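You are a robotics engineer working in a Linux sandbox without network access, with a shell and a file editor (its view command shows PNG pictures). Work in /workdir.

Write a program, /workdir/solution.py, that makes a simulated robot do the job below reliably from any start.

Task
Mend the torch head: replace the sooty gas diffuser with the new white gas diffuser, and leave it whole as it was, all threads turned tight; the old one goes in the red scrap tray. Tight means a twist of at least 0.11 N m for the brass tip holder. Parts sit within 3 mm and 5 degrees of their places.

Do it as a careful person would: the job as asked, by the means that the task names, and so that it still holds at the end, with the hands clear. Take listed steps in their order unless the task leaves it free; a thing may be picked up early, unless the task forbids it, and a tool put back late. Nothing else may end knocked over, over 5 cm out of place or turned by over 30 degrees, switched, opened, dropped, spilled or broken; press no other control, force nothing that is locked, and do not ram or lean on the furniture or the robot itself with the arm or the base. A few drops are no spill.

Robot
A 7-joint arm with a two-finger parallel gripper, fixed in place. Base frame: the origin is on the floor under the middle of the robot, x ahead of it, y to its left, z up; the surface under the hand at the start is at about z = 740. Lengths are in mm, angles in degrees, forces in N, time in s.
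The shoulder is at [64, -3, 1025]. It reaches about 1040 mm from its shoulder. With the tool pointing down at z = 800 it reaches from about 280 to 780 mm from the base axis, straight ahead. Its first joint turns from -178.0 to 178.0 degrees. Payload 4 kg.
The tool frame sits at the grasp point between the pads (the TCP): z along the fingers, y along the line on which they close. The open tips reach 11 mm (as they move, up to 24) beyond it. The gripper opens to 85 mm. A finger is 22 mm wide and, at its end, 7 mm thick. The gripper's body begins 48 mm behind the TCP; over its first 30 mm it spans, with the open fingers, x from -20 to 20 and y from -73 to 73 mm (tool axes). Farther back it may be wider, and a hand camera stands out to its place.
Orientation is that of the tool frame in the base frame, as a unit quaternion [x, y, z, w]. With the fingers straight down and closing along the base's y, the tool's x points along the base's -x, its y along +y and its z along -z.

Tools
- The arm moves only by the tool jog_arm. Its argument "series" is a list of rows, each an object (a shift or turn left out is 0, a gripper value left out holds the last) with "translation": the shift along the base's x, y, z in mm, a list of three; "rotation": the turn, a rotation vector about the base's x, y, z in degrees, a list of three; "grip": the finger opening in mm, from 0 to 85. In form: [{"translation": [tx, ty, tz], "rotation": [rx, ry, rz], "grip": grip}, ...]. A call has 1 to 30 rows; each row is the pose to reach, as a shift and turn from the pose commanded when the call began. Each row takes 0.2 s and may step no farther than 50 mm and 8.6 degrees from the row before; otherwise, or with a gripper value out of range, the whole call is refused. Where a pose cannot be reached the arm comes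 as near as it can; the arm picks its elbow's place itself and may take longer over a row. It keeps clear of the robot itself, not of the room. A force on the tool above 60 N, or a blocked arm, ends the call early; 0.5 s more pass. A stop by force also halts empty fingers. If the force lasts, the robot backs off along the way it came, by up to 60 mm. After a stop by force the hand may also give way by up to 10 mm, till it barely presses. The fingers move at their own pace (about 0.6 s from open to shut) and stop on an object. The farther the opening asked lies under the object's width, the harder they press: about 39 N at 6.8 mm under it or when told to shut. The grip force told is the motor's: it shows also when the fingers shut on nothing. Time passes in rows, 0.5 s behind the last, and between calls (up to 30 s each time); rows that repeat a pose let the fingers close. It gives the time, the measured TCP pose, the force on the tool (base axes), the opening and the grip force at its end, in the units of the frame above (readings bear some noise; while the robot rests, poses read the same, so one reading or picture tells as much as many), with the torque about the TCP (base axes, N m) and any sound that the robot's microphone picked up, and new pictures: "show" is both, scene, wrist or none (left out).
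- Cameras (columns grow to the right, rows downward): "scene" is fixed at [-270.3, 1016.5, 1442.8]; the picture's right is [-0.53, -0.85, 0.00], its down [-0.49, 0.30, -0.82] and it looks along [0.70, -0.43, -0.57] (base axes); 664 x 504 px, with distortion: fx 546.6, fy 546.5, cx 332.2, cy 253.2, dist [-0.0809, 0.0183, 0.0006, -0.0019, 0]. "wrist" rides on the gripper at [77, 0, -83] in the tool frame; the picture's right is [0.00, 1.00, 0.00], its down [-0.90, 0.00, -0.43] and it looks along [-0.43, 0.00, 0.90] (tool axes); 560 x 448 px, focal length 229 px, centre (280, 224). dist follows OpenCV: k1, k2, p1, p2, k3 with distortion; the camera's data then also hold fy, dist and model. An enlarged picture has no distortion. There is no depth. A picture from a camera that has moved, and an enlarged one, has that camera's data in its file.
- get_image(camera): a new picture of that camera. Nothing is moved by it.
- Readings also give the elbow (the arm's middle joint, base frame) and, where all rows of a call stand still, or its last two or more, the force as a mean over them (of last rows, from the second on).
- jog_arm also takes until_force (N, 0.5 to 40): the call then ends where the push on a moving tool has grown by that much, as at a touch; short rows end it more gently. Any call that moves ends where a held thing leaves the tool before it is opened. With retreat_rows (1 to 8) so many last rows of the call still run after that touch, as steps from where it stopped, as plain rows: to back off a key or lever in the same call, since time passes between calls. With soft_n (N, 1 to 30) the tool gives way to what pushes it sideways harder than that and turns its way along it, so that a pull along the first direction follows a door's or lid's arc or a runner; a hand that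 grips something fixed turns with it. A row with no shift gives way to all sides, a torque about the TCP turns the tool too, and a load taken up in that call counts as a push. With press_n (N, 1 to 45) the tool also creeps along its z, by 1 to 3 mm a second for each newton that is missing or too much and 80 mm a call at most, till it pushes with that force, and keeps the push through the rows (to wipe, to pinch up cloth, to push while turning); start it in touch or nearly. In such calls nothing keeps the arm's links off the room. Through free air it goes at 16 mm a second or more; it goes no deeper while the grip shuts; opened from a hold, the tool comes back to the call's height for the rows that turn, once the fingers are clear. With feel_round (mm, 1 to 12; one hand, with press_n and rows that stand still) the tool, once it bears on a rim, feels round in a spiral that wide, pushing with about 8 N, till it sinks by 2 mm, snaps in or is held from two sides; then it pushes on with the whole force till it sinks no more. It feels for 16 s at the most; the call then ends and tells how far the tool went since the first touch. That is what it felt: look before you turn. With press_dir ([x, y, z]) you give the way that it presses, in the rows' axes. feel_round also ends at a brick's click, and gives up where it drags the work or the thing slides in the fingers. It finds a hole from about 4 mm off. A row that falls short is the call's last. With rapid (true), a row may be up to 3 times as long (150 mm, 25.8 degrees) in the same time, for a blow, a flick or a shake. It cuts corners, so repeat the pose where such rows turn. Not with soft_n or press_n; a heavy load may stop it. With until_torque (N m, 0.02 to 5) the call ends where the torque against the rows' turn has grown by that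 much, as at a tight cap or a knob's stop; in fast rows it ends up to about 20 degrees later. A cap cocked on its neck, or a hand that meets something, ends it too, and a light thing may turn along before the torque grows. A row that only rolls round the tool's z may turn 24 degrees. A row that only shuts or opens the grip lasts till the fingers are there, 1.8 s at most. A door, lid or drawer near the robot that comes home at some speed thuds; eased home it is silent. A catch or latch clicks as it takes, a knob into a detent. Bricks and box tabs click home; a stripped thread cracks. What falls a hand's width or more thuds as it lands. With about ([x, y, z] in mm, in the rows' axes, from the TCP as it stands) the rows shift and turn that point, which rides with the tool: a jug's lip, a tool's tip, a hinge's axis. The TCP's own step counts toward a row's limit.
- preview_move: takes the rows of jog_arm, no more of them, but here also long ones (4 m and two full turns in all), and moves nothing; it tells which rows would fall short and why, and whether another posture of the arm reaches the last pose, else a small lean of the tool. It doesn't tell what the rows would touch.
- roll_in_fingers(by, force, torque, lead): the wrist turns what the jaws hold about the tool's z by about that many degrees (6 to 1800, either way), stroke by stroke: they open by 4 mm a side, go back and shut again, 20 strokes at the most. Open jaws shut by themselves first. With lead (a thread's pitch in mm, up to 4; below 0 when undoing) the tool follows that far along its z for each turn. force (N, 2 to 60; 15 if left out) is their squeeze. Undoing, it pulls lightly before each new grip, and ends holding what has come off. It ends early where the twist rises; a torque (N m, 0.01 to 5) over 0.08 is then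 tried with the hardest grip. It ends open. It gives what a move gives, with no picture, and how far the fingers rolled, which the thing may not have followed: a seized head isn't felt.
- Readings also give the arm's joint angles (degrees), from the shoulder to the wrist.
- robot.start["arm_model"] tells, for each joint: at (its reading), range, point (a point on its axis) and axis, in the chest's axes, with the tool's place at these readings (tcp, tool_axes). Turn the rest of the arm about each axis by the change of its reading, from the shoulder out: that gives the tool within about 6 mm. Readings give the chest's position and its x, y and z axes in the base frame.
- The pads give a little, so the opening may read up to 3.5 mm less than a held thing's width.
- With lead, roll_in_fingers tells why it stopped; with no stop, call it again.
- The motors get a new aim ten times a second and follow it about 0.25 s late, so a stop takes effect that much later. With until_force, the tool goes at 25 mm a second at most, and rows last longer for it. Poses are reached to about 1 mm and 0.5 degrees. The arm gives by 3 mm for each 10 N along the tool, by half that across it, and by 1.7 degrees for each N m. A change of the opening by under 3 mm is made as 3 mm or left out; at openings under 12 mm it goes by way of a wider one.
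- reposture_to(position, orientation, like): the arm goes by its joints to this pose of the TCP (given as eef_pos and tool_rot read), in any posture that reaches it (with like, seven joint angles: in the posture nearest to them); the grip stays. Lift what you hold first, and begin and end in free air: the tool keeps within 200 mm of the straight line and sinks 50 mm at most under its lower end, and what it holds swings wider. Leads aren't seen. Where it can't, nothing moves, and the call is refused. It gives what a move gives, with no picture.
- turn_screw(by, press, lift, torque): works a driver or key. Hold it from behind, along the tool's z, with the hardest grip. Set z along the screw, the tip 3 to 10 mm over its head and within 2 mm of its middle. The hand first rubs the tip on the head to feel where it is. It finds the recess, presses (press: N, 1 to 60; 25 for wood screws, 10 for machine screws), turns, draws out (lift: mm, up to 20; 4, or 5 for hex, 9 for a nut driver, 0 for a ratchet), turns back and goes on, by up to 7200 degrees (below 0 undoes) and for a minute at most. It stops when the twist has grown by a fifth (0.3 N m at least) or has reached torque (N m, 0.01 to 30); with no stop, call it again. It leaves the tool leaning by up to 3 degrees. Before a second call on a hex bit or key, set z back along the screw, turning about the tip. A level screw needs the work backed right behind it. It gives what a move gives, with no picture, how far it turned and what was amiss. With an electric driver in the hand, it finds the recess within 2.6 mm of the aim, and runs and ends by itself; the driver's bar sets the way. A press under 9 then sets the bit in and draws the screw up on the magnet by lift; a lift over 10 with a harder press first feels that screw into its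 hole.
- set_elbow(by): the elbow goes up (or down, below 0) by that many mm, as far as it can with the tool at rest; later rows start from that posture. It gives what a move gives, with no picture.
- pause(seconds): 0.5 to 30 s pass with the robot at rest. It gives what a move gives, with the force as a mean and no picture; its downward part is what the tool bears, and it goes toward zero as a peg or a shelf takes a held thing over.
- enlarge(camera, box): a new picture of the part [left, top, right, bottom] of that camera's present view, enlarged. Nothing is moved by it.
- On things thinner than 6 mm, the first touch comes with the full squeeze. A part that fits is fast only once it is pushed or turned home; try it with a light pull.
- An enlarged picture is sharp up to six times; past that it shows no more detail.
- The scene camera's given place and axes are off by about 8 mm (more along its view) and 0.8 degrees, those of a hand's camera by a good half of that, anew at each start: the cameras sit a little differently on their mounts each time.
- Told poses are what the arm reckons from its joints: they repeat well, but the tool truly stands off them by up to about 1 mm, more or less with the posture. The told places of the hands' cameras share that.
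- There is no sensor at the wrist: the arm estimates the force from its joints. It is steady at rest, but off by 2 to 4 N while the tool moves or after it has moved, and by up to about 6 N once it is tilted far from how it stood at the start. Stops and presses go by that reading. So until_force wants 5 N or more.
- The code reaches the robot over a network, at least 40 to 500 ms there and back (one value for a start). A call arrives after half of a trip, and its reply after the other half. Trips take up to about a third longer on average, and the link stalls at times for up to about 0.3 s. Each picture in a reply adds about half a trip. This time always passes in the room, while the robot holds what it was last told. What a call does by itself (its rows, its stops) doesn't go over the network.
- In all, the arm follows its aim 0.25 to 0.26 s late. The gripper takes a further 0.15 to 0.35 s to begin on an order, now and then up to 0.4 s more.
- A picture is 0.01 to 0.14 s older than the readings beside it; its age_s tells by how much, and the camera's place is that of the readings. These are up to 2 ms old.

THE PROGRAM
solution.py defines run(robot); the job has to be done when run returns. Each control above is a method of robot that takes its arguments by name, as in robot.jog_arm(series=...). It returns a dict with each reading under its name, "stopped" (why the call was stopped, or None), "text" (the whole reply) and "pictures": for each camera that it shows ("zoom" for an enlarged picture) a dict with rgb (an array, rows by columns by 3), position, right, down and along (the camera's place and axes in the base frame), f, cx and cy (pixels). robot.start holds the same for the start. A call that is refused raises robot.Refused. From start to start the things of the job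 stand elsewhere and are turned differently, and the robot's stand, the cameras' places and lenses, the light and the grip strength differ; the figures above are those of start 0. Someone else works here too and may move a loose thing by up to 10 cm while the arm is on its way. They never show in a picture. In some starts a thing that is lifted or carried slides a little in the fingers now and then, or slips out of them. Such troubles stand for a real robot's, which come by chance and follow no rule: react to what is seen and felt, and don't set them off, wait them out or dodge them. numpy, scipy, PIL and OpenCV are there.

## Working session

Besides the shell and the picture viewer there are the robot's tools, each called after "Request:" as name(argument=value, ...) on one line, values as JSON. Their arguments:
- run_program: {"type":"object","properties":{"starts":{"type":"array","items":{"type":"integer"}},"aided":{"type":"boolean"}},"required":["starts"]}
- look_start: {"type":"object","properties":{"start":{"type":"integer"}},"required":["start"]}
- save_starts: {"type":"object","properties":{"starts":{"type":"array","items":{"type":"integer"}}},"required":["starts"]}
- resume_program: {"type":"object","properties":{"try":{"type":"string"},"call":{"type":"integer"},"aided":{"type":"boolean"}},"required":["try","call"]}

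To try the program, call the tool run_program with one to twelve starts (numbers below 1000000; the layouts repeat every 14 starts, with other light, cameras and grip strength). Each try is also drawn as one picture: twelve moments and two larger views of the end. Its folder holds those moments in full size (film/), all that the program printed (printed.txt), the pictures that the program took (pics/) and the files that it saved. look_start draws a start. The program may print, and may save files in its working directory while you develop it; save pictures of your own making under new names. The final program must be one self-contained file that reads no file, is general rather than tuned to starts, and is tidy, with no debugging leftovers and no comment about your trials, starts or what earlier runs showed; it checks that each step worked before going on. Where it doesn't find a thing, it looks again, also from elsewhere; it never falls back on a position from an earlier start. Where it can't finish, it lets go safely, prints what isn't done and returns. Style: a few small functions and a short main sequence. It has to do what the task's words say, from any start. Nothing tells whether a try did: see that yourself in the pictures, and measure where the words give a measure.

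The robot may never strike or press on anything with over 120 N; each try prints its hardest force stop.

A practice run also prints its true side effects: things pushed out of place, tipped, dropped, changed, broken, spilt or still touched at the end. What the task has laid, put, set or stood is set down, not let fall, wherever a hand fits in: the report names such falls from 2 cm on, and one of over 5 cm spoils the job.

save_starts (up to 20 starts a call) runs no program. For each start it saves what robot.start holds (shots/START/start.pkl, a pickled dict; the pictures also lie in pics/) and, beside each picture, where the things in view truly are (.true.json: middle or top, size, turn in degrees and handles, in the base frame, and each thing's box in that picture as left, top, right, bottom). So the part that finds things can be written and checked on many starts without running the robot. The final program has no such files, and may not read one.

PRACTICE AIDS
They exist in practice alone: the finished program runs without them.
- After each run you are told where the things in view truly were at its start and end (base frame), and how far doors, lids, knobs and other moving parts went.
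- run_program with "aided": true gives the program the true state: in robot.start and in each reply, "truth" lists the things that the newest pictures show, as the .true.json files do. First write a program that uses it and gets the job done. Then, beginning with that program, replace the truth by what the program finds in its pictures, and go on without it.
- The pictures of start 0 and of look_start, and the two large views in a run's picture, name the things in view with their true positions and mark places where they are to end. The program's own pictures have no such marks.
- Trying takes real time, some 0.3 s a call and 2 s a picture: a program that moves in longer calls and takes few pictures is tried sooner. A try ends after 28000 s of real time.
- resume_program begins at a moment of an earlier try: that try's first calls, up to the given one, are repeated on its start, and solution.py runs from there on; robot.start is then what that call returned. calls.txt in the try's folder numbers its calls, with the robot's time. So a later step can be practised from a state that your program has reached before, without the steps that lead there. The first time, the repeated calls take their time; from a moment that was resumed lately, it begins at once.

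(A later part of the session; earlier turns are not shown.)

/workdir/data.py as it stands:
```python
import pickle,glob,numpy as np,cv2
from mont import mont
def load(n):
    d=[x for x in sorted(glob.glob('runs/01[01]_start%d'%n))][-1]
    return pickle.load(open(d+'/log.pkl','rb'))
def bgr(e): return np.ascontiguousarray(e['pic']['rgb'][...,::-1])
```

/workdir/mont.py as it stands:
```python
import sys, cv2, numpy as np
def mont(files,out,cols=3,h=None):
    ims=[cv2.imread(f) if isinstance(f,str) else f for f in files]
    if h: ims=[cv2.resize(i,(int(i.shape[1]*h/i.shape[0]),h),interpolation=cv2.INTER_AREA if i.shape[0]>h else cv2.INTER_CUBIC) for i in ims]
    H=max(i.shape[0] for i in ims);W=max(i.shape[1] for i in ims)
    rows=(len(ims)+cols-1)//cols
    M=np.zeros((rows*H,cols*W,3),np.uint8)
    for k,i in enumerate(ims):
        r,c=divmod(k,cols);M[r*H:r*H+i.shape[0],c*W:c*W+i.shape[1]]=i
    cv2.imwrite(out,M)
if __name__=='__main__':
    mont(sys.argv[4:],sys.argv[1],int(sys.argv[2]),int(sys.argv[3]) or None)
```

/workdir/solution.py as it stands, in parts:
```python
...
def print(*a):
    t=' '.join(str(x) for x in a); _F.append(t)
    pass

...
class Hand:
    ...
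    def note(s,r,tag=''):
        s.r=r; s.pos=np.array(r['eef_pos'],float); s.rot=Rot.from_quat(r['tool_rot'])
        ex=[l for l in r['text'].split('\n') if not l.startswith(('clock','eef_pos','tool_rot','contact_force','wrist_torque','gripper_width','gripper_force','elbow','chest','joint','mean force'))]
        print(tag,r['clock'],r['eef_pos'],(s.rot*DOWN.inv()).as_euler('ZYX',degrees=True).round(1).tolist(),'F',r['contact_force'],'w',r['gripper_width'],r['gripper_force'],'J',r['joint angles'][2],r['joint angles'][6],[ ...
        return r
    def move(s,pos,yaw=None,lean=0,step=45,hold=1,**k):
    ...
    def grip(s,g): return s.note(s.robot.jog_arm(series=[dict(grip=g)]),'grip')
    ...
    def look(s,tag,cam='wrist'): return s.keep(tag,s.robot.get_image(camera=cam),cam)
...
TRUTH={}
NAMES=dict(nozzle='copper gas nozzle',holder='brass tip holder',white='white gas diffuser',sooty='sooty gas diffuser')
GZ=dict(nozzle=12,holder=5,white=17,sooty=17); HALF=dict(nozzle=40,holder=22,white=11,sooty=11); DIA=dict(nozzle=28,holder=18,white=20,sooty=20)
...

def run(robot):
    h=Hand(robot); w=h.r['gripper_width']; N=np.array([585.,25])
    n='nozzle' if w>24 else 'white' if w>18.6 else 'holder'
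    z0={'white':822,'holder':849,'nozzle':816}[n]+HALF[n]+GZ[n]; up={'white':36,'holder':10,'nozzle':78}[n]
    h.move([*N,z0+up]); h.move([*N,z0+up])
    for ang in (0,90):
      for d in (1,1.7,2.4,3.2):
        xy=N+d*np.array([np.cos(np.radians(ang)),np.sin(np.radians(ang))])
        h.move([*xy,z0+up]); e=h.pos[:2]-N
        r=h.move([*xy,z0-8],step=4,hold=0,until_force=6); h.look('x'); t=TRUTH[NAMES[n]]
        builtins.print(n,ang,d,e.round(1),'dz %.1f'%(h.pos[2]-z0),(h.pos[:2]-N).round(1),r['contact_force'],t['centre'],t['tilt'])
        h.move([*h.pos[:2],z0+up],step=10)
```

Request:
resume_program(try="011_start3", call=101, aided=true)

```text
start 3: the program ran to its end; ended at 285 s after 34 calls; force stops 0; side effects: svc diffuser is still touched; picture: runs/012_start3/film.png
truly, at the start (base frame, mm): white gas diffuser middle [504.0, 40.0, 751.0], turned -44.0 degrees; copper gas nozzle middle [585.0, 25.0, 850.0], turned 0.0 degrees; red scrap tray top [585.0, -305.0, 743.0], turned -90.0 degrees
truly, at the end (base frame, mm): white gas diffuser middle [586.0, 28.0, 870.0], turned 149.0 degrees; brass tip holder middle [496.0, -65.0, 762.0], turned 178.0 degrees; copper gas nozzle middle [525.0, -165.0, 780.0], turned -4.0 degrees; sooty gas diffuser middle [586.0, -305.0, 755.0], turned -21.0 degrees; red scrap tray top [585.0, -305.0, 743.0], turned -90.0 degrees; peg block middle [585.0, 305.0, 753.0], turned 90.0 degrees; red scrap tray middle [585.0, -305.0, 752.0], turned -90.0 degrees
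white 0 1 [ 0.9 -0.6] dz 20.1 [ 0.8 -0.3] [-2.6, 1.0, 1.5] [586.0, 25.0, 854.0] 0
white 0 1.7 [1.6 0.3] dz 20.3 [0.7 0.2] [-0.5, 0.4, 0.7] [586.0, 25.0, 854.0] 0
white 0 2.4 [2.9 0.2] dz 28.9 [ 2.6 -0.1] [-0.3, 0.1, -0.1] [588.0, 25.0, 863.0] 0
white 0 3.2 [ 3.2 -0.2] dz 29.0 [ 2.5 -0.2] [-1.2, -0.2, 0.5] [588.0, 25.0, 863.0] 0
white 90 1 [0.5 1. ] dz -0.7 [0.1 0.4] [0.3, -0.5, 1.3] [585.0, 25.0, 833.0] 0
white 90 1.7 [0.  1.4] dz -0.6 [-0.2  0.5] [-1.2, -2.4, 0.9] [585.0, 26.0, 833.0] 0
white 90 2.4 [0.2 3.4] dz 21.2 [-0.3  2.9] [-0.4, 0.5, 0.5] [585.0, 28.0, 855.0] 0
white 90 3.2 [0.4 3.8] dz 21.3 [-0.2  2.6] [-0.9, -0.3, 0.2] [585.0, 28.0, 855.0] 0
```

View /workdir/start0/pics/000_scene.png

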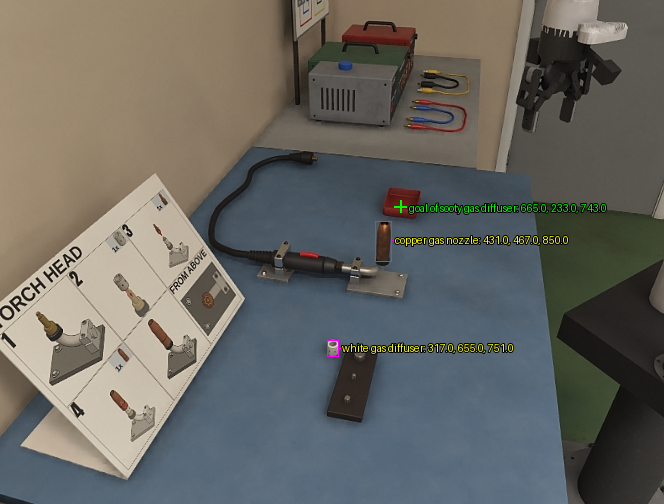

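Request:
resume_program(try="011_start3", call=119, aided=true)

```text
start 3: the program ran to its end; ended at 299 s after 34 calls; force stops 0; side effects: svc tip is still touched; picture: runs/013_start3/film.png
truly, at the start (base frame, mm): white gas diffuser middle [504.0, 40.0, 751.0], turned -44.0 degrees; copper gas nozzle middle [585.0, 25.0, 850.0], turned 0.0 degrees; red scrap tray top [585.0, -305.0, 743.0], turned -90.0 degrees
truly, at the end (base frame, mm): white gas diffuser middle [586.0, 25.0, 833.0], turned 149.0 degrees; brass tip holder middle [585.0, 29.0, 881.0], turned 175.0 degrees; copper gas nozzle middle [525.0, -165.0, 780.0], turned -4.0 degrees; sooty gas diffuser middle [586.0, -305.0, 755.0], turned -21.0 degrees; red scrap tray top [585.0, -305.0, 743.0], turned -90.0 degrees; peg block middle [585.0, 305.0, 753.0], turned 90.0 degrees; red scrap tray middle [585.0, -305.0, 752.0], turned -90.0 degrees
holder 0 1 [ 1.  -0.4] dz -0.4 [0.1 0.1] [-1.9, 1.3, 1.0] [585.0, 25.0, 871.0] 0
holder 0 1.7 [ 2.7 -0.5] dz 3.3 [ 2.2 -0.1] [-0.5, 0.3, -0.1] [587.0, 25.0, 875.0] 0
holder 0 2.4 [ 2.1 -0.3] dz 2.3 [1.7 0. ] [-0.5, 0.8, 0.7] [587.0, 25.0, 874.0] 0
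holder 0 3.2 [3.8 0.2] dz 3.7 [4.2 0.3] [0.2, 0.1, 1.6] [589.0, 25.0, 875.0] 1
holder 90 1 [-0.7  1.1] dz -0.4 [-0.1  0. ] [0.1, 1.0, 0.3] [585.0, 25.0, 871.0] 0
holder 90 1.7 [-0.1  1.9] dz -0.4 [0.1 0.1] [1.5, -1.6, 0.2] [585.0, 25.0, 871.0] 0
holder 90 2.4 [0.3 4. ] dz 3.7 [-0.3  3.2] [0.9, 1.3, 0.0] [585.0, 28.0, 875.0] 0
holder 90 3.2 [0.1 3.6] dz 3.6 [0.3 3.5] [0.6, 0.0, 0.3] [585.0, 29.0, 875.0] 0
```

Request:
resume_program(try="011_start3", call=138, aided=true)

```text
start 3: the program ran to its end; ended at 429 s after 34 calls; force stops 0; side effects: svc tip is still touched; picture: runs/014_start3/film.png
truly, at the start (base frame, mm): white gas diffuser middle [504.0, 40.0, 751.0], turned -44.0 degrees; copper gas nozzle middle [585.0, 25.0, 850.0], turned 0.0 degrees; red scrap tray top [585.0, -305.0, 743.0], turned -90.0 degrees
truly, at the end (base frame, mm): white gas diffuser middle [586.0, 25.0, 833.0], turned 149.0 degrees; brass tip holder middle [585.0, 25.0, 866.0], turned 166.0 degrees; copper gas nozzle middle [528.0, -172.0, 780.0], turned -15.0 degrees; sooty gas diffuser middle [586.0, -305.0, 755.0], turned -21.0 degrees; red scrap tray top [585.0, -305.0, 743.0], turned -90.0 degrees; peg block middle [585.0, 305.0, 753.0], turned 90.0 degrees; red scrap tray middle [585.0, -305.0, 752.0], turned -90.0 degrees
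holder 0 1 [ -2.4 -16.6] dz 9.6 [  0.1 -17.1] [-0.2, -3.2, 0.2] [585.0, 25.0, 866.0] 0
holder 0 1.7 [ -0.1 -16.8] dz 9.5 [ -0.1 -17.2] [-2.1, -3.4, 1.0] [585.0, 25.0, 866.0] 0
holder 0 2.4 [  0.1 -16.9] dz 9.5 [  0.1 -17.2] [-1.7, -3.2, -0.1] [585.0, 25.0, 866.0] 0
holder 0 3.2 [  0.1 -16.9] dz 9.4 [  0.2 -17.2] [-1.7, -3.5, 0.4] [585.0, 25.0, 866.0] 0
holder 90 1 [  0.1 -16.9] dz 9.5 [  0.  -17.2] [-0.1, -2.8, -0.1] [585.0, 25.0, 866.0] 0
holder 90 1.7 [ -0.1 -16.9] dz 9.5 [ -0.1 -17.2] [0.7, -4.1, 0.6] [585.0, 25.0, 866.0] 0
holder 90 2.4 [ -0.2 -16.9] dz 9.5 [ -0.2 -17.2] [0.1, -3.3, 0.1] [585.0, 25.0, 866.0] 0
holder 90 3.2 [ -0.3 -17. ] dz 9.5 [ -0.3 -17.3] [0.0, -3.3, 0.1] [585.0, 25.0, 866.0] 0
```

```bash
cd /workdir && sed -n '95,104p;128,160p' runs/011_start3/calls.txt | cut -c1-200; tail -22 runs/011_start3/log.txt | cut -c1-200
```

```text
95 236.7 s jog_arm
96 236.8 s enlarge
97 238.5 s jog_arm
98 240.3 s jog_arm
99 240.4 s enlarge
100 245.4 s jog_arm
101 246.4 s jog_arm
102 246.5 s enlarge
103 247.6 s jog_arm
104 251.8 s jog_arm
128 389.6 s jog_arm
129 390.8 s jog_arm
130 390.9 s get_image
131 391.1 s enlarge
132 393.1 s jog_arm
133 394.8 s jog_arm
134 394.9 s enlarge
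135 396.6 s jog_arm
136 398.6 s jog_arm
137 398.8 s enlarge
138 400.7 s jog_arm
139 400.8 s enlarge
140 405.7 s jog_arm
141 408.5 s jog_arm
142 408.6 s enlarge
143 412.5 s jog_arm
144 412.7 s enlarge
145 414.4 s jog_arm
146 415.6 s jog_arm
147 415.7 s get_image
148 416.0 s enlarge
roll 332.0 [584.7, 25.1, 873.2] [-17.8, -0.2, 0.1] F [0.2, 0.1, 0.4] w 26.2 0.0 J 49.9 -171.2 ['fingers rolled: 920.0', 'strokes: 6']
roll 383.9 [584.3, 24.5, 871.5] [53.1, -0.1, -0.4] F [0.6, 0.8, 1.0] w 26.2 0.0 J 32.6 -110.4 ['fingers rolled: 502.0', 'strokes: 5', 'stopped: the twist at the wrist rose to the torque asked for']
move 385.2 [584.3, 24.7, 930.6] [53.1, -0.2, -0.5] F [-0.4, 1.0, 0.2] w 26.2 0.0 J 34.4 -112.5 
   HOLDER {'name': 'brass tip holder', 'centre': [585.0, 25.0, 866.0], 'size': [18.0, 18.0, 44.0], 'yaw': 165.0, 'tilt': 0, 'foot_top_z': [844.0, 888.0]}
move 389.6 [525.0, -164.6, 930.2] [-177.4, 0.1, -0.1] F [0.3, 1.5, 0.2] w 60.5 0.1 J 3.1 23.9 
move 390.8 [525.0, -164.5, 864.4] [-177.5, 0.0, -0.1] F [1.2, 0.2, 0.0] w 60.5 0.0 J 2.8 24.1 
move 393.1 [525.2, -165.2, 791.7] [-177.5, 0.0, -0.1] F [1.2, -0.3, 1.6] w 42.2 0.1 J 2.4 24.5 
grip 394.8 [525.3, -165.3, 792.1] [-177.5, 0.1, -0.1] F [1.6, -0.3, 1.5] w 27.2 36.8 J 2.4 24.5 
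   INHAND nozzle grasp [-0.3 -0.3 12.1] 0
move 396.6 [525.1, -165.3, 806.2] [-177.5, 0.1, -0.1] F [0.2, -0.1, -0.6] w 27.2 36.0 J 2.5 24.4 
move 398.6 [525.1, -165.1, 955.9] [-177.5, 0.1, -0.1] F [-0.3, 0.4, -0.9] w 27.2 36.8 J 2.9 23.6 
   INHAND nozzle lifted [-0.1 -0.1 11.9] 0
move 400.7 [584.5, 24.9, 955.4] [-177.5, 0.1, -0.1] F [0.4, 1.1, -0.2] w 27.2 36.3 J 0.9 0.5 
   INHAND nozzle over [ 0.5 -0.1 12.4] 0
move 405.7 [585.0, 24.3, 893.4] [-177.5, 0.0, -0.1] F [-0.2, 0.0, 1.1] w 27.2 36.4 J 0.9 0.6 
move 408.5 [585.2, 24.9, 868.2] [-177.5, 0.1, -0.1] F [0.5, 1.0, -1.6] w 27.2 37.1 J 0.8 0.5 ['stopped in row 11: the force on the tool changed by as much as was ask']
   INHAND nozzle down [-0.2 -0.1 12.2] 0
move 412.5 [586.0, 25.2, 862.2] [-177.5, 0.5, -0.1] F [-2.3, 0.6, 14.7] w 27.2 36.5 J 0.8 0.6 ['heard: snap']
   INHAND nozzle pushed [-0.1  0.2 12.2] 2
grip 414.4 [585.9, 25.1, 862.2] [-177.5, 0.5, -0.1] F [0.3, 0.5, 1.6] w 42.2 0.0 J 0.8 0.6 
move 415.6 [585.2, 24.9, 932.3] [-177.5, -0.1, -0.0] F [-0.5, 0.9, 0.1] w 42.2 0.2 J 0.9 0.4 
   DONE {'name': 'copper gas nozzle', 'centre': [586.0, 25.0, 850.0], 'size': [28.0, 28.0, 80.0], 'yaw': -5.0, 'tilt': 2, 'foot_top_z': [810.0, 891.0]}
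```

```bash
cd /workdir && ls runs/014_start3; sed -n '128,145p' runs/014_start3/calls.txt | cut -c1-200; cat runs/014_start3/printed.txt | head
```

```text
calls.txt
film
film.png
pics
printed.txt
solution.py
128 389.6 s jog_arm
129 390.8 s jog_arm
130 390.9 s get_image
131 391.1 s enlarge
132 393.1 s jog_arm
133 394.8 s jog_arm
134 394.9 s enlarge
135 396.6 s jog_arm
136 397.8 s jog_arm
137 397.9 s enlarge
138 399.8 s jog_arm
139 400.9 s jog_arm
140 401.9 s jog_arm
141 402.9 s jog_arm
142 404.1 s jog_arm
143 404.3 s get_image
144 405.4 s jog_arm
145 406.4 s jog_arm
holder 0 1 [ -2.4 -16.6] dz 9.6 [  0.1 -17.1] [-0.2, -3.2, 0.2] [585.0, 25.0, 866.0] 0
holder 0 1.7 [ -0.1 -16.8] dz 9.5 [ -0.1 -17.2] [-2.1, -3.4, 1.0] [585.0, 25.0, 866.0] 0
holder 0 2.4 [  0.1 -16.9] dz 9.5 [  0.1 -17.2] [-1.7, -3.2, -0.1] [585.0, 25.0, 866.0] 0
holder 0 3.2 [  0.1 -16.9] dz 9.4 [  0.2 -17.2] [-1.7, -3.5, 0.4] [585.0, 25.0, 866.0] 0
holder 90 1 [  0.1 -16.9] dz 9.5 [  0.  -17.2] [-0.1, -2.8, -0.1] [585.0, 25.0, 866.0] 0
holder 90 1.7 [ -0.1 -16.9] dz 9.5 [ -0.1 -17.2] [0.7, -4.1, 0.6] [585.0, 25.0, 866.0] 0
holder 90 2.4 [ -0.2 -16.9] dz 9.5 [ -0.2 -17.2] [0.1, -3.3, 0.1] [585.0, 25.0, 866.0] 0
holder 90 3.2 [ -0.3 -17. ] dz 9.5 [ -0.3 -17.3] [0.0, -3.3, 0.1] [585.0, 25.0, 866.0] 0
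```

View /workdir/runs/014_start3/film.png

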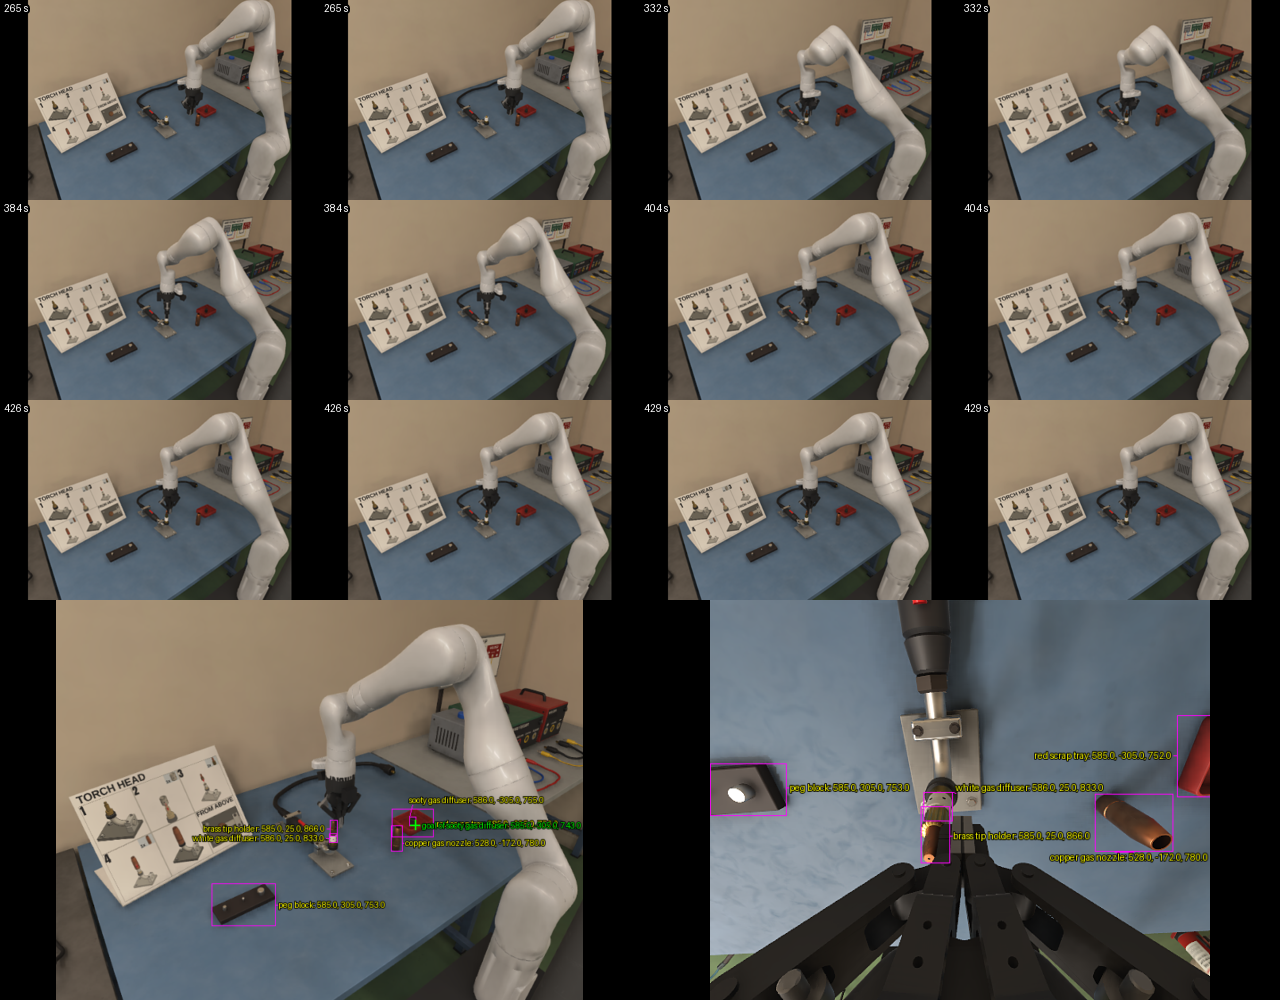

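```bash
cd /workdir && python3 - <<'E'
s=open('solution.py').read()
i=s.index('def run(robot):')
s=s[:i]+'''def run(robot):
    h=Hand(robot); w=h.r['gripper_width']; N=np.array([585.,25])
    if w<5: builtins.print('empty'); return
    n='nozzle' if w>24 else 'white' if w>18.6 else 'holder'
    z0={'white':822,'holder':849,'nozzle':816}[n]+HALF[n]+GZ[n]; up={'white':36,'holder':10,'nozzle':78}[n]
    h.move([*N,z0+up]); h.move([*N,z0+up])
    for ang,d in ((0,1.3),(0,2.4),(90,2.4),(200,3.2),(300,2.),(140,4)):
        xy=N+d*np.array([np.cos(np.radians(ang)),np.sin(np.radians(ang))])
        h.move([*xy,z0+up]); e=h.pos[:2]-N
        r=h.move([*xy,z0-8],step=4,hold=0,until_force=6); h.look('x'); t=TRUTH[NAMES[n]]
        builtins.print(n,ang,d,e.round(1),'dz %.1f'%(h.pos[2]-z0),(h.pos[:2]-N).round(1),t['centre'],t['tilt'])
        for k in range(2):
          if h.pos[2]-z0>1.5:
            t0=r['clock']
            r=h.note(robot.jog_arm(series=[{}]*2,press_n=8,feel_round=4)); h.aim=h.pos.copy(); h.aimrot=h.rot; h.look('x'); t=TRUTH[NAMES[n]]
            ex=[l for l in r['text'].split('\\n') if not l.startswith(('clock','eef_pos','tool_rot','contact_force','wrist_torque','gripper_width','gripper_force','elbow','chest','joint','mean force'))]
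            builtins.print('   feel %.0fs dz %.1f'%(r['clock']-t0,h.pos[2]-z0),(h.pos[:2]-N).round(1),r['contact_force'],t['centre'],t['tilt'],[x[:90] for x in ex])
        h.move([*h.pos[:2],z0+up],step=10)
'''
open('solution.py','w').write(s)
E
```

```text
(no output)
```

Request:
resume_program(try="011_start3", call=101, aided=true)

```text
start 3: the program ran to its end; ended at 314 s after 38 calls; force stops 0; side effects: svc diffuser is still touched; picture: runs/015_start3/film.png
truly, at the start (base frame, mm): white gas diffuser middle [504.0, 40.0, 751.0], turned -44.0 degrees; copper gas nozzle middle [585.0, 25.0, 850.0], turned 0.0 degrees; red scrap tray top [585.0, -305.0, 743.0], turned -90.0 degrees
truly, at the end (base frame, mm): white gas diffuser middle [585.0, 25.0, 870.0], turned 148.0 degrees; brass tip holder middle [496.0, -65.0, 762.0], turned 178.0 degrees; copper gas nozzle middle [525.0, -165.0, 780.0], turned -4.0 degrees; sooty gas diffuser middle [586.0, -305.0, 755.0], turned -21.0 degrees; red scrap tray top [585.0, -305.0, 743.0], turned -90.0 degrees; peg block middle [585.0, 305.0, 753.0], turned 90.0 degrees; red scrap tray middle [585.0, -305.0, 752.0], turned -90.0 degrees
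white 0 1.3 [1.7 0.2] dz 20.2 [1.  0.1] [586.0, 25.0, 854.0] 0
   feel 4s dz -0.6 [0.2 0.1] [-0.4, 0.0, 0.6] [586.0, 25.0, 833.0] 0 ['the tool went since the first touch: [-0.9, -0.1, -20.9]', 'stopped in row 2: it sank and bears again, or is held from two sides; the commanded pose i']
white 0 2.4 [2.  0.2] dz 21.0 [1.7 0.2] [587.0, 25.0, 855.0] 0
   feel 8s dz -0.6 [-0.8 -0.1] [0.3, 0.9, 1.4] [585.0, 25.0, 833.0] 0 ['the tool went since the first touch: [-3.1, -0.5, -22.0]', 'stopped in row 2: it sank and bears again, or is held from two sides; the commanded pose i']
white 90 2.4 [0.6 2.8] dz 21.4 [0.4 2.4] [586.0, 27.0, 855.0] 0
   feel 6s dz -0.6 [-0.7  0.5] [0.1, 1.0, 2.1] [585.0, 25.0, 833.0] 1 ['the tool went since the first touch: [-1.3, -1.9, -21.9]', 'stopped in row 2: it sank and bears again, or is held from two sides; the commanded pose i']
white 200 3.2 [-2.2 -1.2] dz 21.1 [-2.9 -1.3] [583.0, 24.0, 855.0] 0
   feel 4s dz -0.5 [-0.9 -0.1] [0.5, 1.2, 1.3] [584.0, 25.0, 833.0] 0 ['the tool went since the first touch: [1.8, 1.1, -21.9]', 'stopped in row 2: it sank and bears again, or is held from two sides; the commanded pose i']
white 300 2.0 [ 1.2 -1.8] dz 21.2 [ 1.4 -1.7] [587.0, 23.0, 855.0] 0
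   feel 8s dz -0.7 [-0.6  0.7] [0.5, -1.2, 1.4] [585.0, 25.0, 833.0] 0 ['the tool went since the first touch: [-2.2, 2.2, -22.0]', 'stopped in row 2: it sank and bears again, or is held from two sides; the commanded pose i']
white 140 4 [-2.9  2.2] dz 21.1 [-2.7  1.5] [583.0, 27.0, 855.0] 0
   feel 7s dz -0.8 [-1.2  0.1] [-0.3, 1.1, 0.6] [584.0, 25.0, 833.0] 0 ['the tool went since the first touch: [1.7, -1.8, -21.9]', 'stopped in row 2: it sank and bears again, or is held from two sides; the commanded pose i']
```

Request:
resume_program(try="011_start3", call=119, aided=true)

```text
start 3: the program ran to its end; ended at 310 s after 30 calls; force stops 0; side effects: svc tip is still touched; picture: runs/016_start3/film.png
truly, at the start (base frame, mm): white gas diffuser middle [504.0, 40.0, 751.0], turned -44.0 degrees; copper gas nozzle middle [585.0, 25.0, 850.0], turned 0.0 degrees; red scrap tray top [585.0, -305.0, 743.0], turned -90.0 degrees
truly, at the end (base frame, mm): white gas diffuser middle [586.0, 25.0, 833.0], turned 149.0 degrees; brass tip holder middle [585.0, 25.0, 871.0], turned 172.0 degrees; copper gas nozzle middle [525.0, -165.0, 780.0], turned -4.0 degrees; sooty gas diffuser middle [586.0, -305.0, 755.0], turned -21.0 degrees; red scrap tray top [585.0, -305.0, 743.0], turned -90.0 degrees; peg block middle [585.0, 305.0, 753.0], turned 90.0 degrees; red scrap tray middle [585.0, -305.0, 752.0], turned -90.0 degrees
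holder 0 1.3 [ 1.4 -0.4] dz 2.0 [ 0.8 -0.1] [586.0, 25.0, 873.0] 0
   feel 8s dz -0.4 [-0.1  0.1] [-0.9, 0.3, 1.5] [585.0, 25.0, 871.0] 0 ['the tool went since the first touch: [-0.7, 0.4, -2.6]', 'stopped in row 2: it sank and bears again, or is held from two sides; the commanded pose i']
holder 0 2.4 [2.3 0.5] dz 3.8 [ 3.3 -0.1] [588.0, 25.0, 875.0] 0
   feel 9s dz -0.6 [-0.2  0.2] [0.3, -0.1, 1.5] [585.0, 25.0, 871.0] 0 ['the tool went since the first touch: [-3.5, 0.2, -4.2]', 'stopped in row 2: it sank and bears again, or is held from two sides; the commanded pose i']
holder 90 2.4 [0.  0.2] dz -0.6 [0.  0.2] [585.0, 25.0, 871.0] 0
holder 200 3.2 [0.  0.1] dz -0.4 [-0.1  0.1] [585.0, 25.0, 871.0] 0
holder 300 2.0 [-0.1  0.1] dz -0.4 [-0.1  0. ] [585.0, 25.0, 871.0] 0
holder 140 4 [-0.2  0.2] dz -0.3 [-0.3  0.2] [585.0, 25.0, 871.0] 0
```

Request:
resume_program(try="011_start3", call=139, aided=true)

```text
start 3: the program ran to its end; ended at 400 s after 0 calls; force stops 0; side effects: svc tip is still touched; picture: runs/017_start3/film.png
truly, at the start (base frame, mm): white gas diffuser middle [504.0, 40.0, 751.0], turned -44.0 degrees; copper gas nozzle middle [585.0, 25.0, 850.0], turned 0.0 degrees; red scrap tray top [585.0, -305.0, 743.0], turned -90.0 degrees
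truly, at the end (base frame, mm): white gas diffuser middle [586.0, 25.0, 833.0], turned 149.0 degrees; brass tip holder middle [585.0, 25.0, 866.0], turned 165.0 degrees; copper gas nozzle middle [528.0, -172.0, 780.0], turned -15.0 degrees; sooty gas diffuser middle [586.0, -305.0, 755.0], turned -21.0 degrees; red scrap tray top [585.0, -305.0, 743.0], turned -90.0 degrees; peg block middle [585.0, 305.0, 753.0], turned 90.0 degrees; red scrap tray middle [585.0, -305.0, 752.0], turned -90.0 degrees
empty
```

```bash
cd /workdir && for s in 2 4 8; do tail -11 runs/011_start$s/calls.txt | head -3; grep '^N' runs/011_start$s/log.txt; done; python3 - <<'E'
s=open('solution.py').read()
i=s.index('def run(robot):')
s=s[:i]+'''def run(robot):
    h=Hand(robot); w=h.r['gripper_width']; N=np.round(h.pos[:2]/5)*5
    if w<5: builtins.print('empty'); return
    n='nozzle'; z0=862; up=84
    def say(tag,r):
        h.look('x'); t=TRUTH[NAMES[n]]
        ex=[l for l in r['text'].split('\\n') if not l.startswith(('clock','eef_pos','tool_rot','contact_force','wrist_torque','gripper_width','gripper_force','elbow','chest','joint','mean force'))]
        builtins.print(tag,'dz %.1f'%(h.pos[2]-z0),(h.pos[:2]-N).round(1),r['contact_force'],r['wrist_torque'],t['centre'],t['tilt'],[x[:30] for x in ex])
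    for ang,d,mode in ((0,0,0),(0,1.5,1),(90,2.,2),(200,1.5,1),(300,2.5,2),(140,3.5,2)):
        xy=N+d*np.array([np.cos(np.radians(ang)),np.sin(np.radians(ang))])
        h.move([*xy,z0+up]); h.move([*xy,z0+up]); e=h.pos[:2]-N
        r=h.move([*xy,z0-8],step=5,hold=0,until_force=6); say('down %s m%d'%(e.round(1),mode),r)
        if mode==0: r=h.move(h.aim-[0,0,16],step=1,hold=0,until_force=25)
        if mode==1: r=h.note(robot.jog_arm(series=[{}]*10,press_n=22,soft_n=2))
        if mode==2: r=h.note(robot.jog_arm(series=[{}]*2,press_n=22,feel_round=4))
        h.aim=h.pos.copy(); h.aimrot=h.rot; say('  push',r)
        r=h.grip(42); say('  open',r)
        h.move([*N,z0]); h.grip(0)
        h.move([*h.pos[:2],z0+up],step=6)
'''
open('solution.py','w').write(s)
E
```

```text
138 445.8 s jog_arm
139 446.1 s enlarge
140 451.4 s jog_arm
N [ 535. -125.  850.] [ 535. -125.  850.]
136 405.6 s jog_arm
137 405.7 s enlarge
138 410.6 s jog_arm
N [502. 396. 850.] [502.04581464 395.97979746 850.        ]
138 409.7 s jog_arm
139 409.9 s enlarge
140 414.8 s jog_arm
N [ 585. -125.  850.] [ 585. -125.  850.]
```

Request:
resume_program(try="011_start8", call=139, aided=true)

```text
start 8: the program ran to its end; ended at 536 s after 66 calls; force stops 0; side effects: svc nozzle is still touched; picture: runs/018_start8/film.png
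truly, at the start (base frame, mm): white gas diffuser middle [667.0, 99.0, 751.0], turned 90.0 degrees; copper gas nozzle middle [585.0, -125.0, 850.0], turned 0.0 degrees; red scrap tray top [585.0, -455.0, 743.0], turned -90.0 degrees; peg block middle [585.0, 155.0, 753.0], turned 90.0 degrees
truly, at the end (base frame, mm): white gas diffuser middle [585.0, -125.0, 833.0], turned -102.0 degrees; brass tip holder middle [585.0, -125.0, 866.0], turned 169.0 degrees; copper gas nozzle middle [585.0, -126.0, 933.0], turned 3.0 degrees; sooty gas diffuser middle [585.0, -456.0, 755.0], turned 13.0 degrees; red scrap tray top [585.0, -455.0, 743.0], turned -90.0 degrees; peg block middle [585.0, 155.0, 753.0], turned 90.0 degrees; red scrap tray middle [585.0, -455.0, 752.0], turned -90.0 degrees
down [0.2 0.2] m0 dz 7.0 [-0.4  0.6] [0.3, 0.1, -3.5] [0.19, -0.06, 0.13] [585.0, -125.0, 857.0] 0 ['stopped in row 18: the force o']
  push dz 0.5 [0.2 0.8] [-5.7, 3.8, 12.5] [0.21, 0.13, 0.14] [585.0, -125.0, 850.0] 0 ['heard: snap']
  open dz 0.7 [0.2 0.7] [-0.1, 0.3, 0.3] [0.05, -0.02, 0.15] [585.0, -125.0, 850.0] 0 []
down [ 1.7 -0.9] m1 dz -0.7 [0.7 1. ] [-0.1, 0.9, -3.2] [0.07, -0.12, 0.09] [586.0, -125.0, 857.0] 1 ['stopped in row 19: the force o']
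  push dz -7.4 [0.9 0.6] [-2.6, 1.2, 22.1] [0.13, -0.05, 0.11] [586.0, -125.0, 850.0] 2 ['heard: snap']
  open dz -7.2 [0.9 0.5] [-0.8, 0.8, 0.6] [-0.06, -0.05, 0.08] [586.0, -125.0, 850.0] 2 []
down [-0.4  1.5] m2 dz 18.1 [-1.1  1.8] [-2.1, 1.0, 0.4] [-0.12, -0.06, 0.1] [588.0, -125.0, 883.0] 1 ['stopped in row 15: the force o']
  push dz -14.5 [-3.6  1.6] [-1.0, 0.5, 0.2] [0.12, -0.11, 0.14] [586.0, -125.0, 850.0] 1 ['the tool went since the first ', 'heard: snap', 'stopped in row 2: it sank and ']
  open dz -14.5 [-3.5  1.5] [-0.6, 0.5, 0.2] [0.14, -0.04, 0.16] [586.0, -125.0, 850.0] 1 []
down [-1.1 -0.6] m1 dz 10.3 [-0.6  0.4] [2.4, 1.6, -0.7] [0.04, -0.27, -0.06] [584.0, -125.0, 861.0] 1 ['stopped in row 17: the force o']
  push dz -0.4 [1.  0.5] [-1.8, 3.2, 21.4] [-0.13, 0.03, -0.13] [585.0, -125.0, 850.0] 0 ['heard: snap']
  open dz -0.4 [0.9 0.4] [-0.1, 0.9, 1.2] [-0.09, 0.03, 0.04] [585.0, -125.0, 850.0] 0 []
down [ 1.  -2.2] m2 dz 41.1 [ 1.3 -2.4] [-0.7, -0.6, 0.1] [0.2, 0.08, 0.06] [589.0, -129.0, 904.0] 0 ['stopped in row 11: the force o']
  push dz -13.0 [-3.   1.3] [-0.5, 0.2, 0.7] [0.02, -0.07, 0.18] [585.0, -125.0, 850.0] 0 ['the tool went since the first ', 'heard: snap', 'stopped in row 2: it sank and ']
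  open dz -13.0 [-3.   1.3] [-0.5, 0.4, 0.3] [-0.02, -0.07, 0.17] [585.0, -125.0, 850.0] 0 []
down [-2.5  2.3] m2 dz 6.0 [-1.3  1.4] [2.2, -2.2, -4.0] [0.23, -0.36, 0.11] [583.0, -124.0, 856.0] 3 ['stopped in row 18: the force o']
  push dz -0.4 [1.1 0. ] [-0.1, 0.8, 0.8] [-0.15, 0.0, 0.03] [585.0, -125.0, 850.0] 0 ['the tool went since the first ', 'heard: snap', 'stopped in row 2: it sank and ']
  open dz -0.4 [1.1 0. ] [-0.7, 0.9, 0.6] [-0.11, 0.03, 0.01] [585.0, -125.0, 850.0] 0 []
```

```bash
cd /workdir && python3 - <<'E'
import pickle,numpy as np
for n in range(14):
    s=pickle.load(open(f'shots/{n}/start.pkl','rb'))
    if n==0: print({k:type(v).__name__ for k,v in s.items()}); print(s['arm_model'])
    print(n,s['eef_pos'],s['joint angles'],s['chest position'],{c:{k:(np.round(v,3).tolist() if not isinstance(v,str) else v) for k,v in p.items() if k in('f','fy','dist','model')} for c,p in s['pictures'].items()}, s['pictures']['scene']['rgb'].shape)
E
cat col.py; cat body.py | head -40
python3 - <<'E'
import sys; sys.path.insert(0,'/workdir')
import os; os.chdir('/workdir')
from data import *
L=load(1)
ims=[bgr(e) for e in L if e['tag'] in('survey','near_white','after_sooty','near_nozzle','after_holder') and e['pic']['rgb'].shape[1]==560][:8]
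mont(ims,'v/a.png',4,320)
E
```

```text
{'stopped': 'NoneType', 'text': 'str', 'clock': 'float', 'eef_pos': 'list', 'tool_rot': 'list', 'contact_force': 'list', 'wrist_torque': 'list', 'gripper_width': 'float', 'gripper_force': 'float', 'joint angles': 'list', 'elbow': 'list', 'chest position': 'list', 'chest axes': 'list', 'pictures': 'dict', 'arm_model': 'dict'}
{'at': [52.73, 3.57, -2.78, 88.95, 0.11, 87.48, 124.44], 'range': [[-175.0, 175.0], [-126.0, 126.0], [-175.0, 175.0], [2.0, 145.0], [-175.0, 175.0], [-117.0, 117.0], [-175.0, 175.0]], 'point': [[60.0, 0.0, -128.4], [64.3, -3.3, 0.0], [77.3, 3.3, 210.0], [79.9, 17.3, 420.0], [192.6, 192.6, 410.9], [252.4, 279.9, 406.2], [252.1, 280.1, 238.8]], 'axis': [[0.0, 0.0, 1.0], [-0.7958, 0.6056, 0.0], [-0.0377, -0.0495, -0.9981], [-0.8242, 0.5663, 0.003], [-0.5657, -0.8235, 0.0438], [-0.8242, 0.5662, 0.0011], [0.0009, -0.0007, 1.0]], 'slides': [False, False, False, False, False, False, False], 'tcp': [252.0, 280.2, 96.7], 'tool_axes': [[-1.0, 0.0009, 0.0009], [0.0009, 1.0, 0.0007], [-0.0009, 0.0007, -1.0]]}
0 [251.9, 280.2, 1121.5] [52.7, 3.6, -2.8, 88.9, 0.1, 87.5, 124.4] [-0.0, 0.1, 1024.9] {'scene': {'f': 546.6, 'fy': 546.5, 'dist': [-0.081, 0.018, 0.001, -0.002, 0.0], 'model': 'radial'}, 'wrist': {'f': 228.8}} (504, 664, 3)
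1 [486.3, 75.8, 1065.8] [-31.4, 32.3, -71.4, 81.1, 30.4, 87.9, 141.9] [-0.1, -0.1, 1024.8] {'scene': {'f': 508.5, 'fy': 508.4, 'dist': [-0.081, 0.018, 0.001, -0.002, 0.0], 'model': 'radial'}, 'wrist': {'f': 228.8}} (504, 664, 3)
2 [459.3, -27.2, 1086.1] [-52.8, 34.7, -86.7, 83.8, 34.7, 93.1, 149.0] [0.1, 0.1, 1024.8] {'scene': {'f': 565.5, 'fy': 565.4, 'dist': [-0.081, 0.018, 0.001, -0.002, 0.0], 'model': 'radial'}, 'wrist': {'f': 228.8}} (504, 664, 3)
3 [452.8, -79.3, 1114.8] [14.1, 12.6, 33.6, 81.2, -6.9, 88.3, -161.0] [-0.0, 0.1, 1024.7] {'scene': {'f': 497.7, 'fy': 497.6, 'dist': [-0.081, 0.018, 0.001, -0.002, 0.0], 'model': 'radial'}, 'wrist': {'f': 228.8}} (504, 664, 3)
4 [457.2, -49.2, 1109.8] [46.9, 32.4, 94.8, 83.0, -32.7, 98.5, -136.7] [0.0, -0.2, 1024.8] {'scene': {'f': 506.4, 'fy': 506.3, 'dist': [-0.081, 0.018, 0.001, -0.002, 0.0], 'model': 'radial'}, 'wrist': {'f': 228.8}} (504, 664, 3)
5 [258.5, 380.3, 1082.1] [60.4, 16.2, -2.5, 80.6, 0.7, 83.2, 117.0] [-0.0, 0.0, 1024.8] {'scene': {'f': 550.0, 'fy': 549.9, 'dist': [-0.081, 0.018, 0.001, -0.002, 0.0], 'model': 'radial'}, 'wrist': {'f': 228.8}} (504, 664, 3)
6 [499.1, 124.1, 1102.0] [-16.0, 28.3, -55.3, 70.7, 22.9, 92.0, 145.0] [0.2, -0.0, 1024.8] {'scene': {'f': 487.5, 'fy': 487.4, 'dist': [-0.081, 0.018, 0.001, -0.002, 0.0], 'model': 'radial'}, 'wrist': {'f': 228.8}} (504, 664, 3)
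7 [455.3, 64.4, 1079.3] [-33.0, 22.0, -61.4, 84.9, 19.3, 84.5, 151.5] [0.0, 0.1, 1024.8] {'scene': {'f': 533.3, 'fy': 533.1, 'dist': [-0.081, 0.018, 0.001, -0.002, 0.0], 'model': 'radial'}, 'wrist': {'f': 228.8}} (504, 664, 3)
8 [457.5, -43.6, 1106.1] [-54.7, 35.6, -89.6, 80.5, 35.7, 97.3, 150.4] [0.1, 0.2, 1024.8] {'scene': {'f': 561.4, 'fy': 561.3, 'dist': [-0.081, 0.018, 0.001, -0.002, 0.0], 'model': 'radial'}, 'wrist': {'f': 228.8}} (504, 664, 3)
9 [358.7, 287.8, 1160.4] [43.2, 14.1, -0.8, 69.1, 0.2, 96.7, 136.0] [-0.1, -0.1, 1024.9] {'scene': {'f': 527.2, 'fy': 527.0, 'dist': [-0.081, 0.018, 0.001, -0.002, 0.0], 'model': 'radial'}, 'wrist': {'f': 228.8}} (504, 664, 3)
10 [464.9, -281.7, 1072.6] [-18.7, 26.1, 27.7, 69.9, -11.9, 86.6, -135.5] [-0.0, -0.0, 1024.8] {'scene': {'f': 518.1, 'fy': 518.0, 'dist': [-0.081, 0.018, 0.001, -0.002, 0.0], 'model': 'radial'}, 'wrist': {'f': 228.8}} (504, 664, 3)
11 [425.0, 22.0, 1068.6] [123.4, -37.5, 79.4, 95.4, 36.8, 92.1, 135.0] [-0.0, -0.2, 1024.8] {'scene': {'f': 623.4, 'fy': 623.3, 'dist': [-0.081, 0.018, 0.001, -0.002, 0.0], 'model': 'radial'}, 'wrist': {'f': 228.8}} (504, 664, 3)
12 [434.4, 150.6, 1123.4] [-9.7, 16.9, -44.3, 77.2, 11.7, 90.5, 146.8] [0.0, 0.1, 1024.6] {'scene': {'f': 499.2, 'fy': 499.1, 'dist': [-0.081, 0.018, 0.001, -0.002, 0.0], 'model': 'radial'}, 'wrist': {'f': 228.8}} (504, 664, 3)
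13 [36.1, 374.4, 1102.7] [91.9, 8.5, -1.9, 86.7, 0.3, 84.7, 86.2] [-0.1, -0.0, 1024.9] {'scene': {'f': 604.1, 'fy': 604.0, 'dist': [-0.081, 0.018, 0.001, -0.002, 0.0], 'model': 'radial'}, 'wrist': {'f': 228.8}} (504, 664, 3)
from prof2 import *
PROF=dict(nozzle=[(13.7,0.5),(13.7,58),(9.5,80),(7.9,80)],holder=[(8.7,.45),(8.7,19.1),(5.05,19.1),(5.05,35.5),(2.9,44),(.6,44)],white=[(9.9,.5),(9.9,21),(9.15,22),(7.3,22),(6.3,20.9)])
PROF['sooty']=PROF['white']
def sil(v,prof,foot,axis):
    m=np.zeros(v.rgb.shape[:2],np.uint8); u=unit(np.cross(axis,[.3,.5,.1])); w=np.cross(axis,u); phi=np.linspace(0,6.283,24)[:,None]
    C=[v.project(foot+h*axis+r*(np.cos(phi)*u+np.sin(phi)*w)) for r,h in prof]
    for a,b in zip(C,C[1:]): cv2.fillConvexPoly(m,cv2.convexHull(np.vstack([a,b]).round().astype(np.int32)),1)
    return m>0
def feats(rgb):
    l=np.log(cv2.GaussianBlur(rgb.astype(np.float32),(0,0),.8)+8)
    f=np.dstack([l[...,0]-l[...,2],l[...,0]-l[...,1],l.mean(2)])
    s=f[::4,::4].reshape(-1,3); s=s[(s[:,0]<-.12)&(s[:,2]>3.9)]
    ref=np.median(s,0); return f-ref,ref
if __name__=='__main__':
  S={k:[] for k in PROF}
  for n in range(14):
    refs=[]
    for e in LS[n]:
        f,ref=feats(e['pic']['rgb'])
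        if e['tag'] in('start','survey','stand_white','stand_nozzle'): refs.append(ref)
        for k in PROF:
            if e['tag'] in('stand_'+k,'near_'+k):
                ft=truth_foot(e,k)
                if ft is None: continue
                v=View(e['pic'],M[n][:6]); m=cv2.erode(sil(v,PROF[k],ft,UP).astype(np.uint8),np.ones((3,3)))>0
                if m.sum()>20: S[k].append(np.percentile(f[m],[15,50,85],axis=0))
    print(n,'scene',refs[0],'wrist',refs[1],refs[3],refs[-2],refs[-1])
  for k in S:
    A=np.array(S[k]); print(k); 
    for j,nm in enumerate(('R/B','R/G','lum')): print('  ',nm,'p15',np.percentile(A[:,0,j],[5,50,95]),'p50',np.percentile(A[:,1,j],[5,50,95]),'p85',np.percentile(A[:,2,j],[5,50,95]))
  ims=[]
  for e in ([e for e in LS[6] if e['tag']=='lost'][1],[e for e in LS[12] if e['tag']=='after_sooty'][0],LS[13][0]):
    f,_=feats(e['pic']['rgb']); ims.append(bgr(e))
    for j,(a,b) in enumerate(((-.3,2),(-.3,1.5),(-1.5,1.2))): ims.append(cv2.applyColorMap(np.clip((f[...,j]-a)/(b-a)*255,0,255).astype(np.uint8),cv2.COLORMAP_TURBO))
  mont(ims,'v/a.png',4,330)
def run(robot):
    a=Arm(robot); N=np.array([535.,-125,850]); 
    a.grip(0)
    for k in range(12):
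        r=a.jog([dict(rotation=[0,0,-2.0])]*4,'tw',show='wrist' if k%3==2 else None) if k%3==2 else a.jog([dict(rotation=[0,0,-2.0])]*4,'tw'); print('    T',r['wrist_torque']); tr(r,'holder') if k%3==2 else 0
    a.grip(28)
    for tq in (0.3,0.5,1.0):
        r=robot.roll_in_fingers(by=60,lead=1.25,force=20,torque=tq); brief('roll %s'%tq,r); print(r['wrist_torque'])
        r2=robot.get_image(camera='wrist'); tr(r2,'holder')
```

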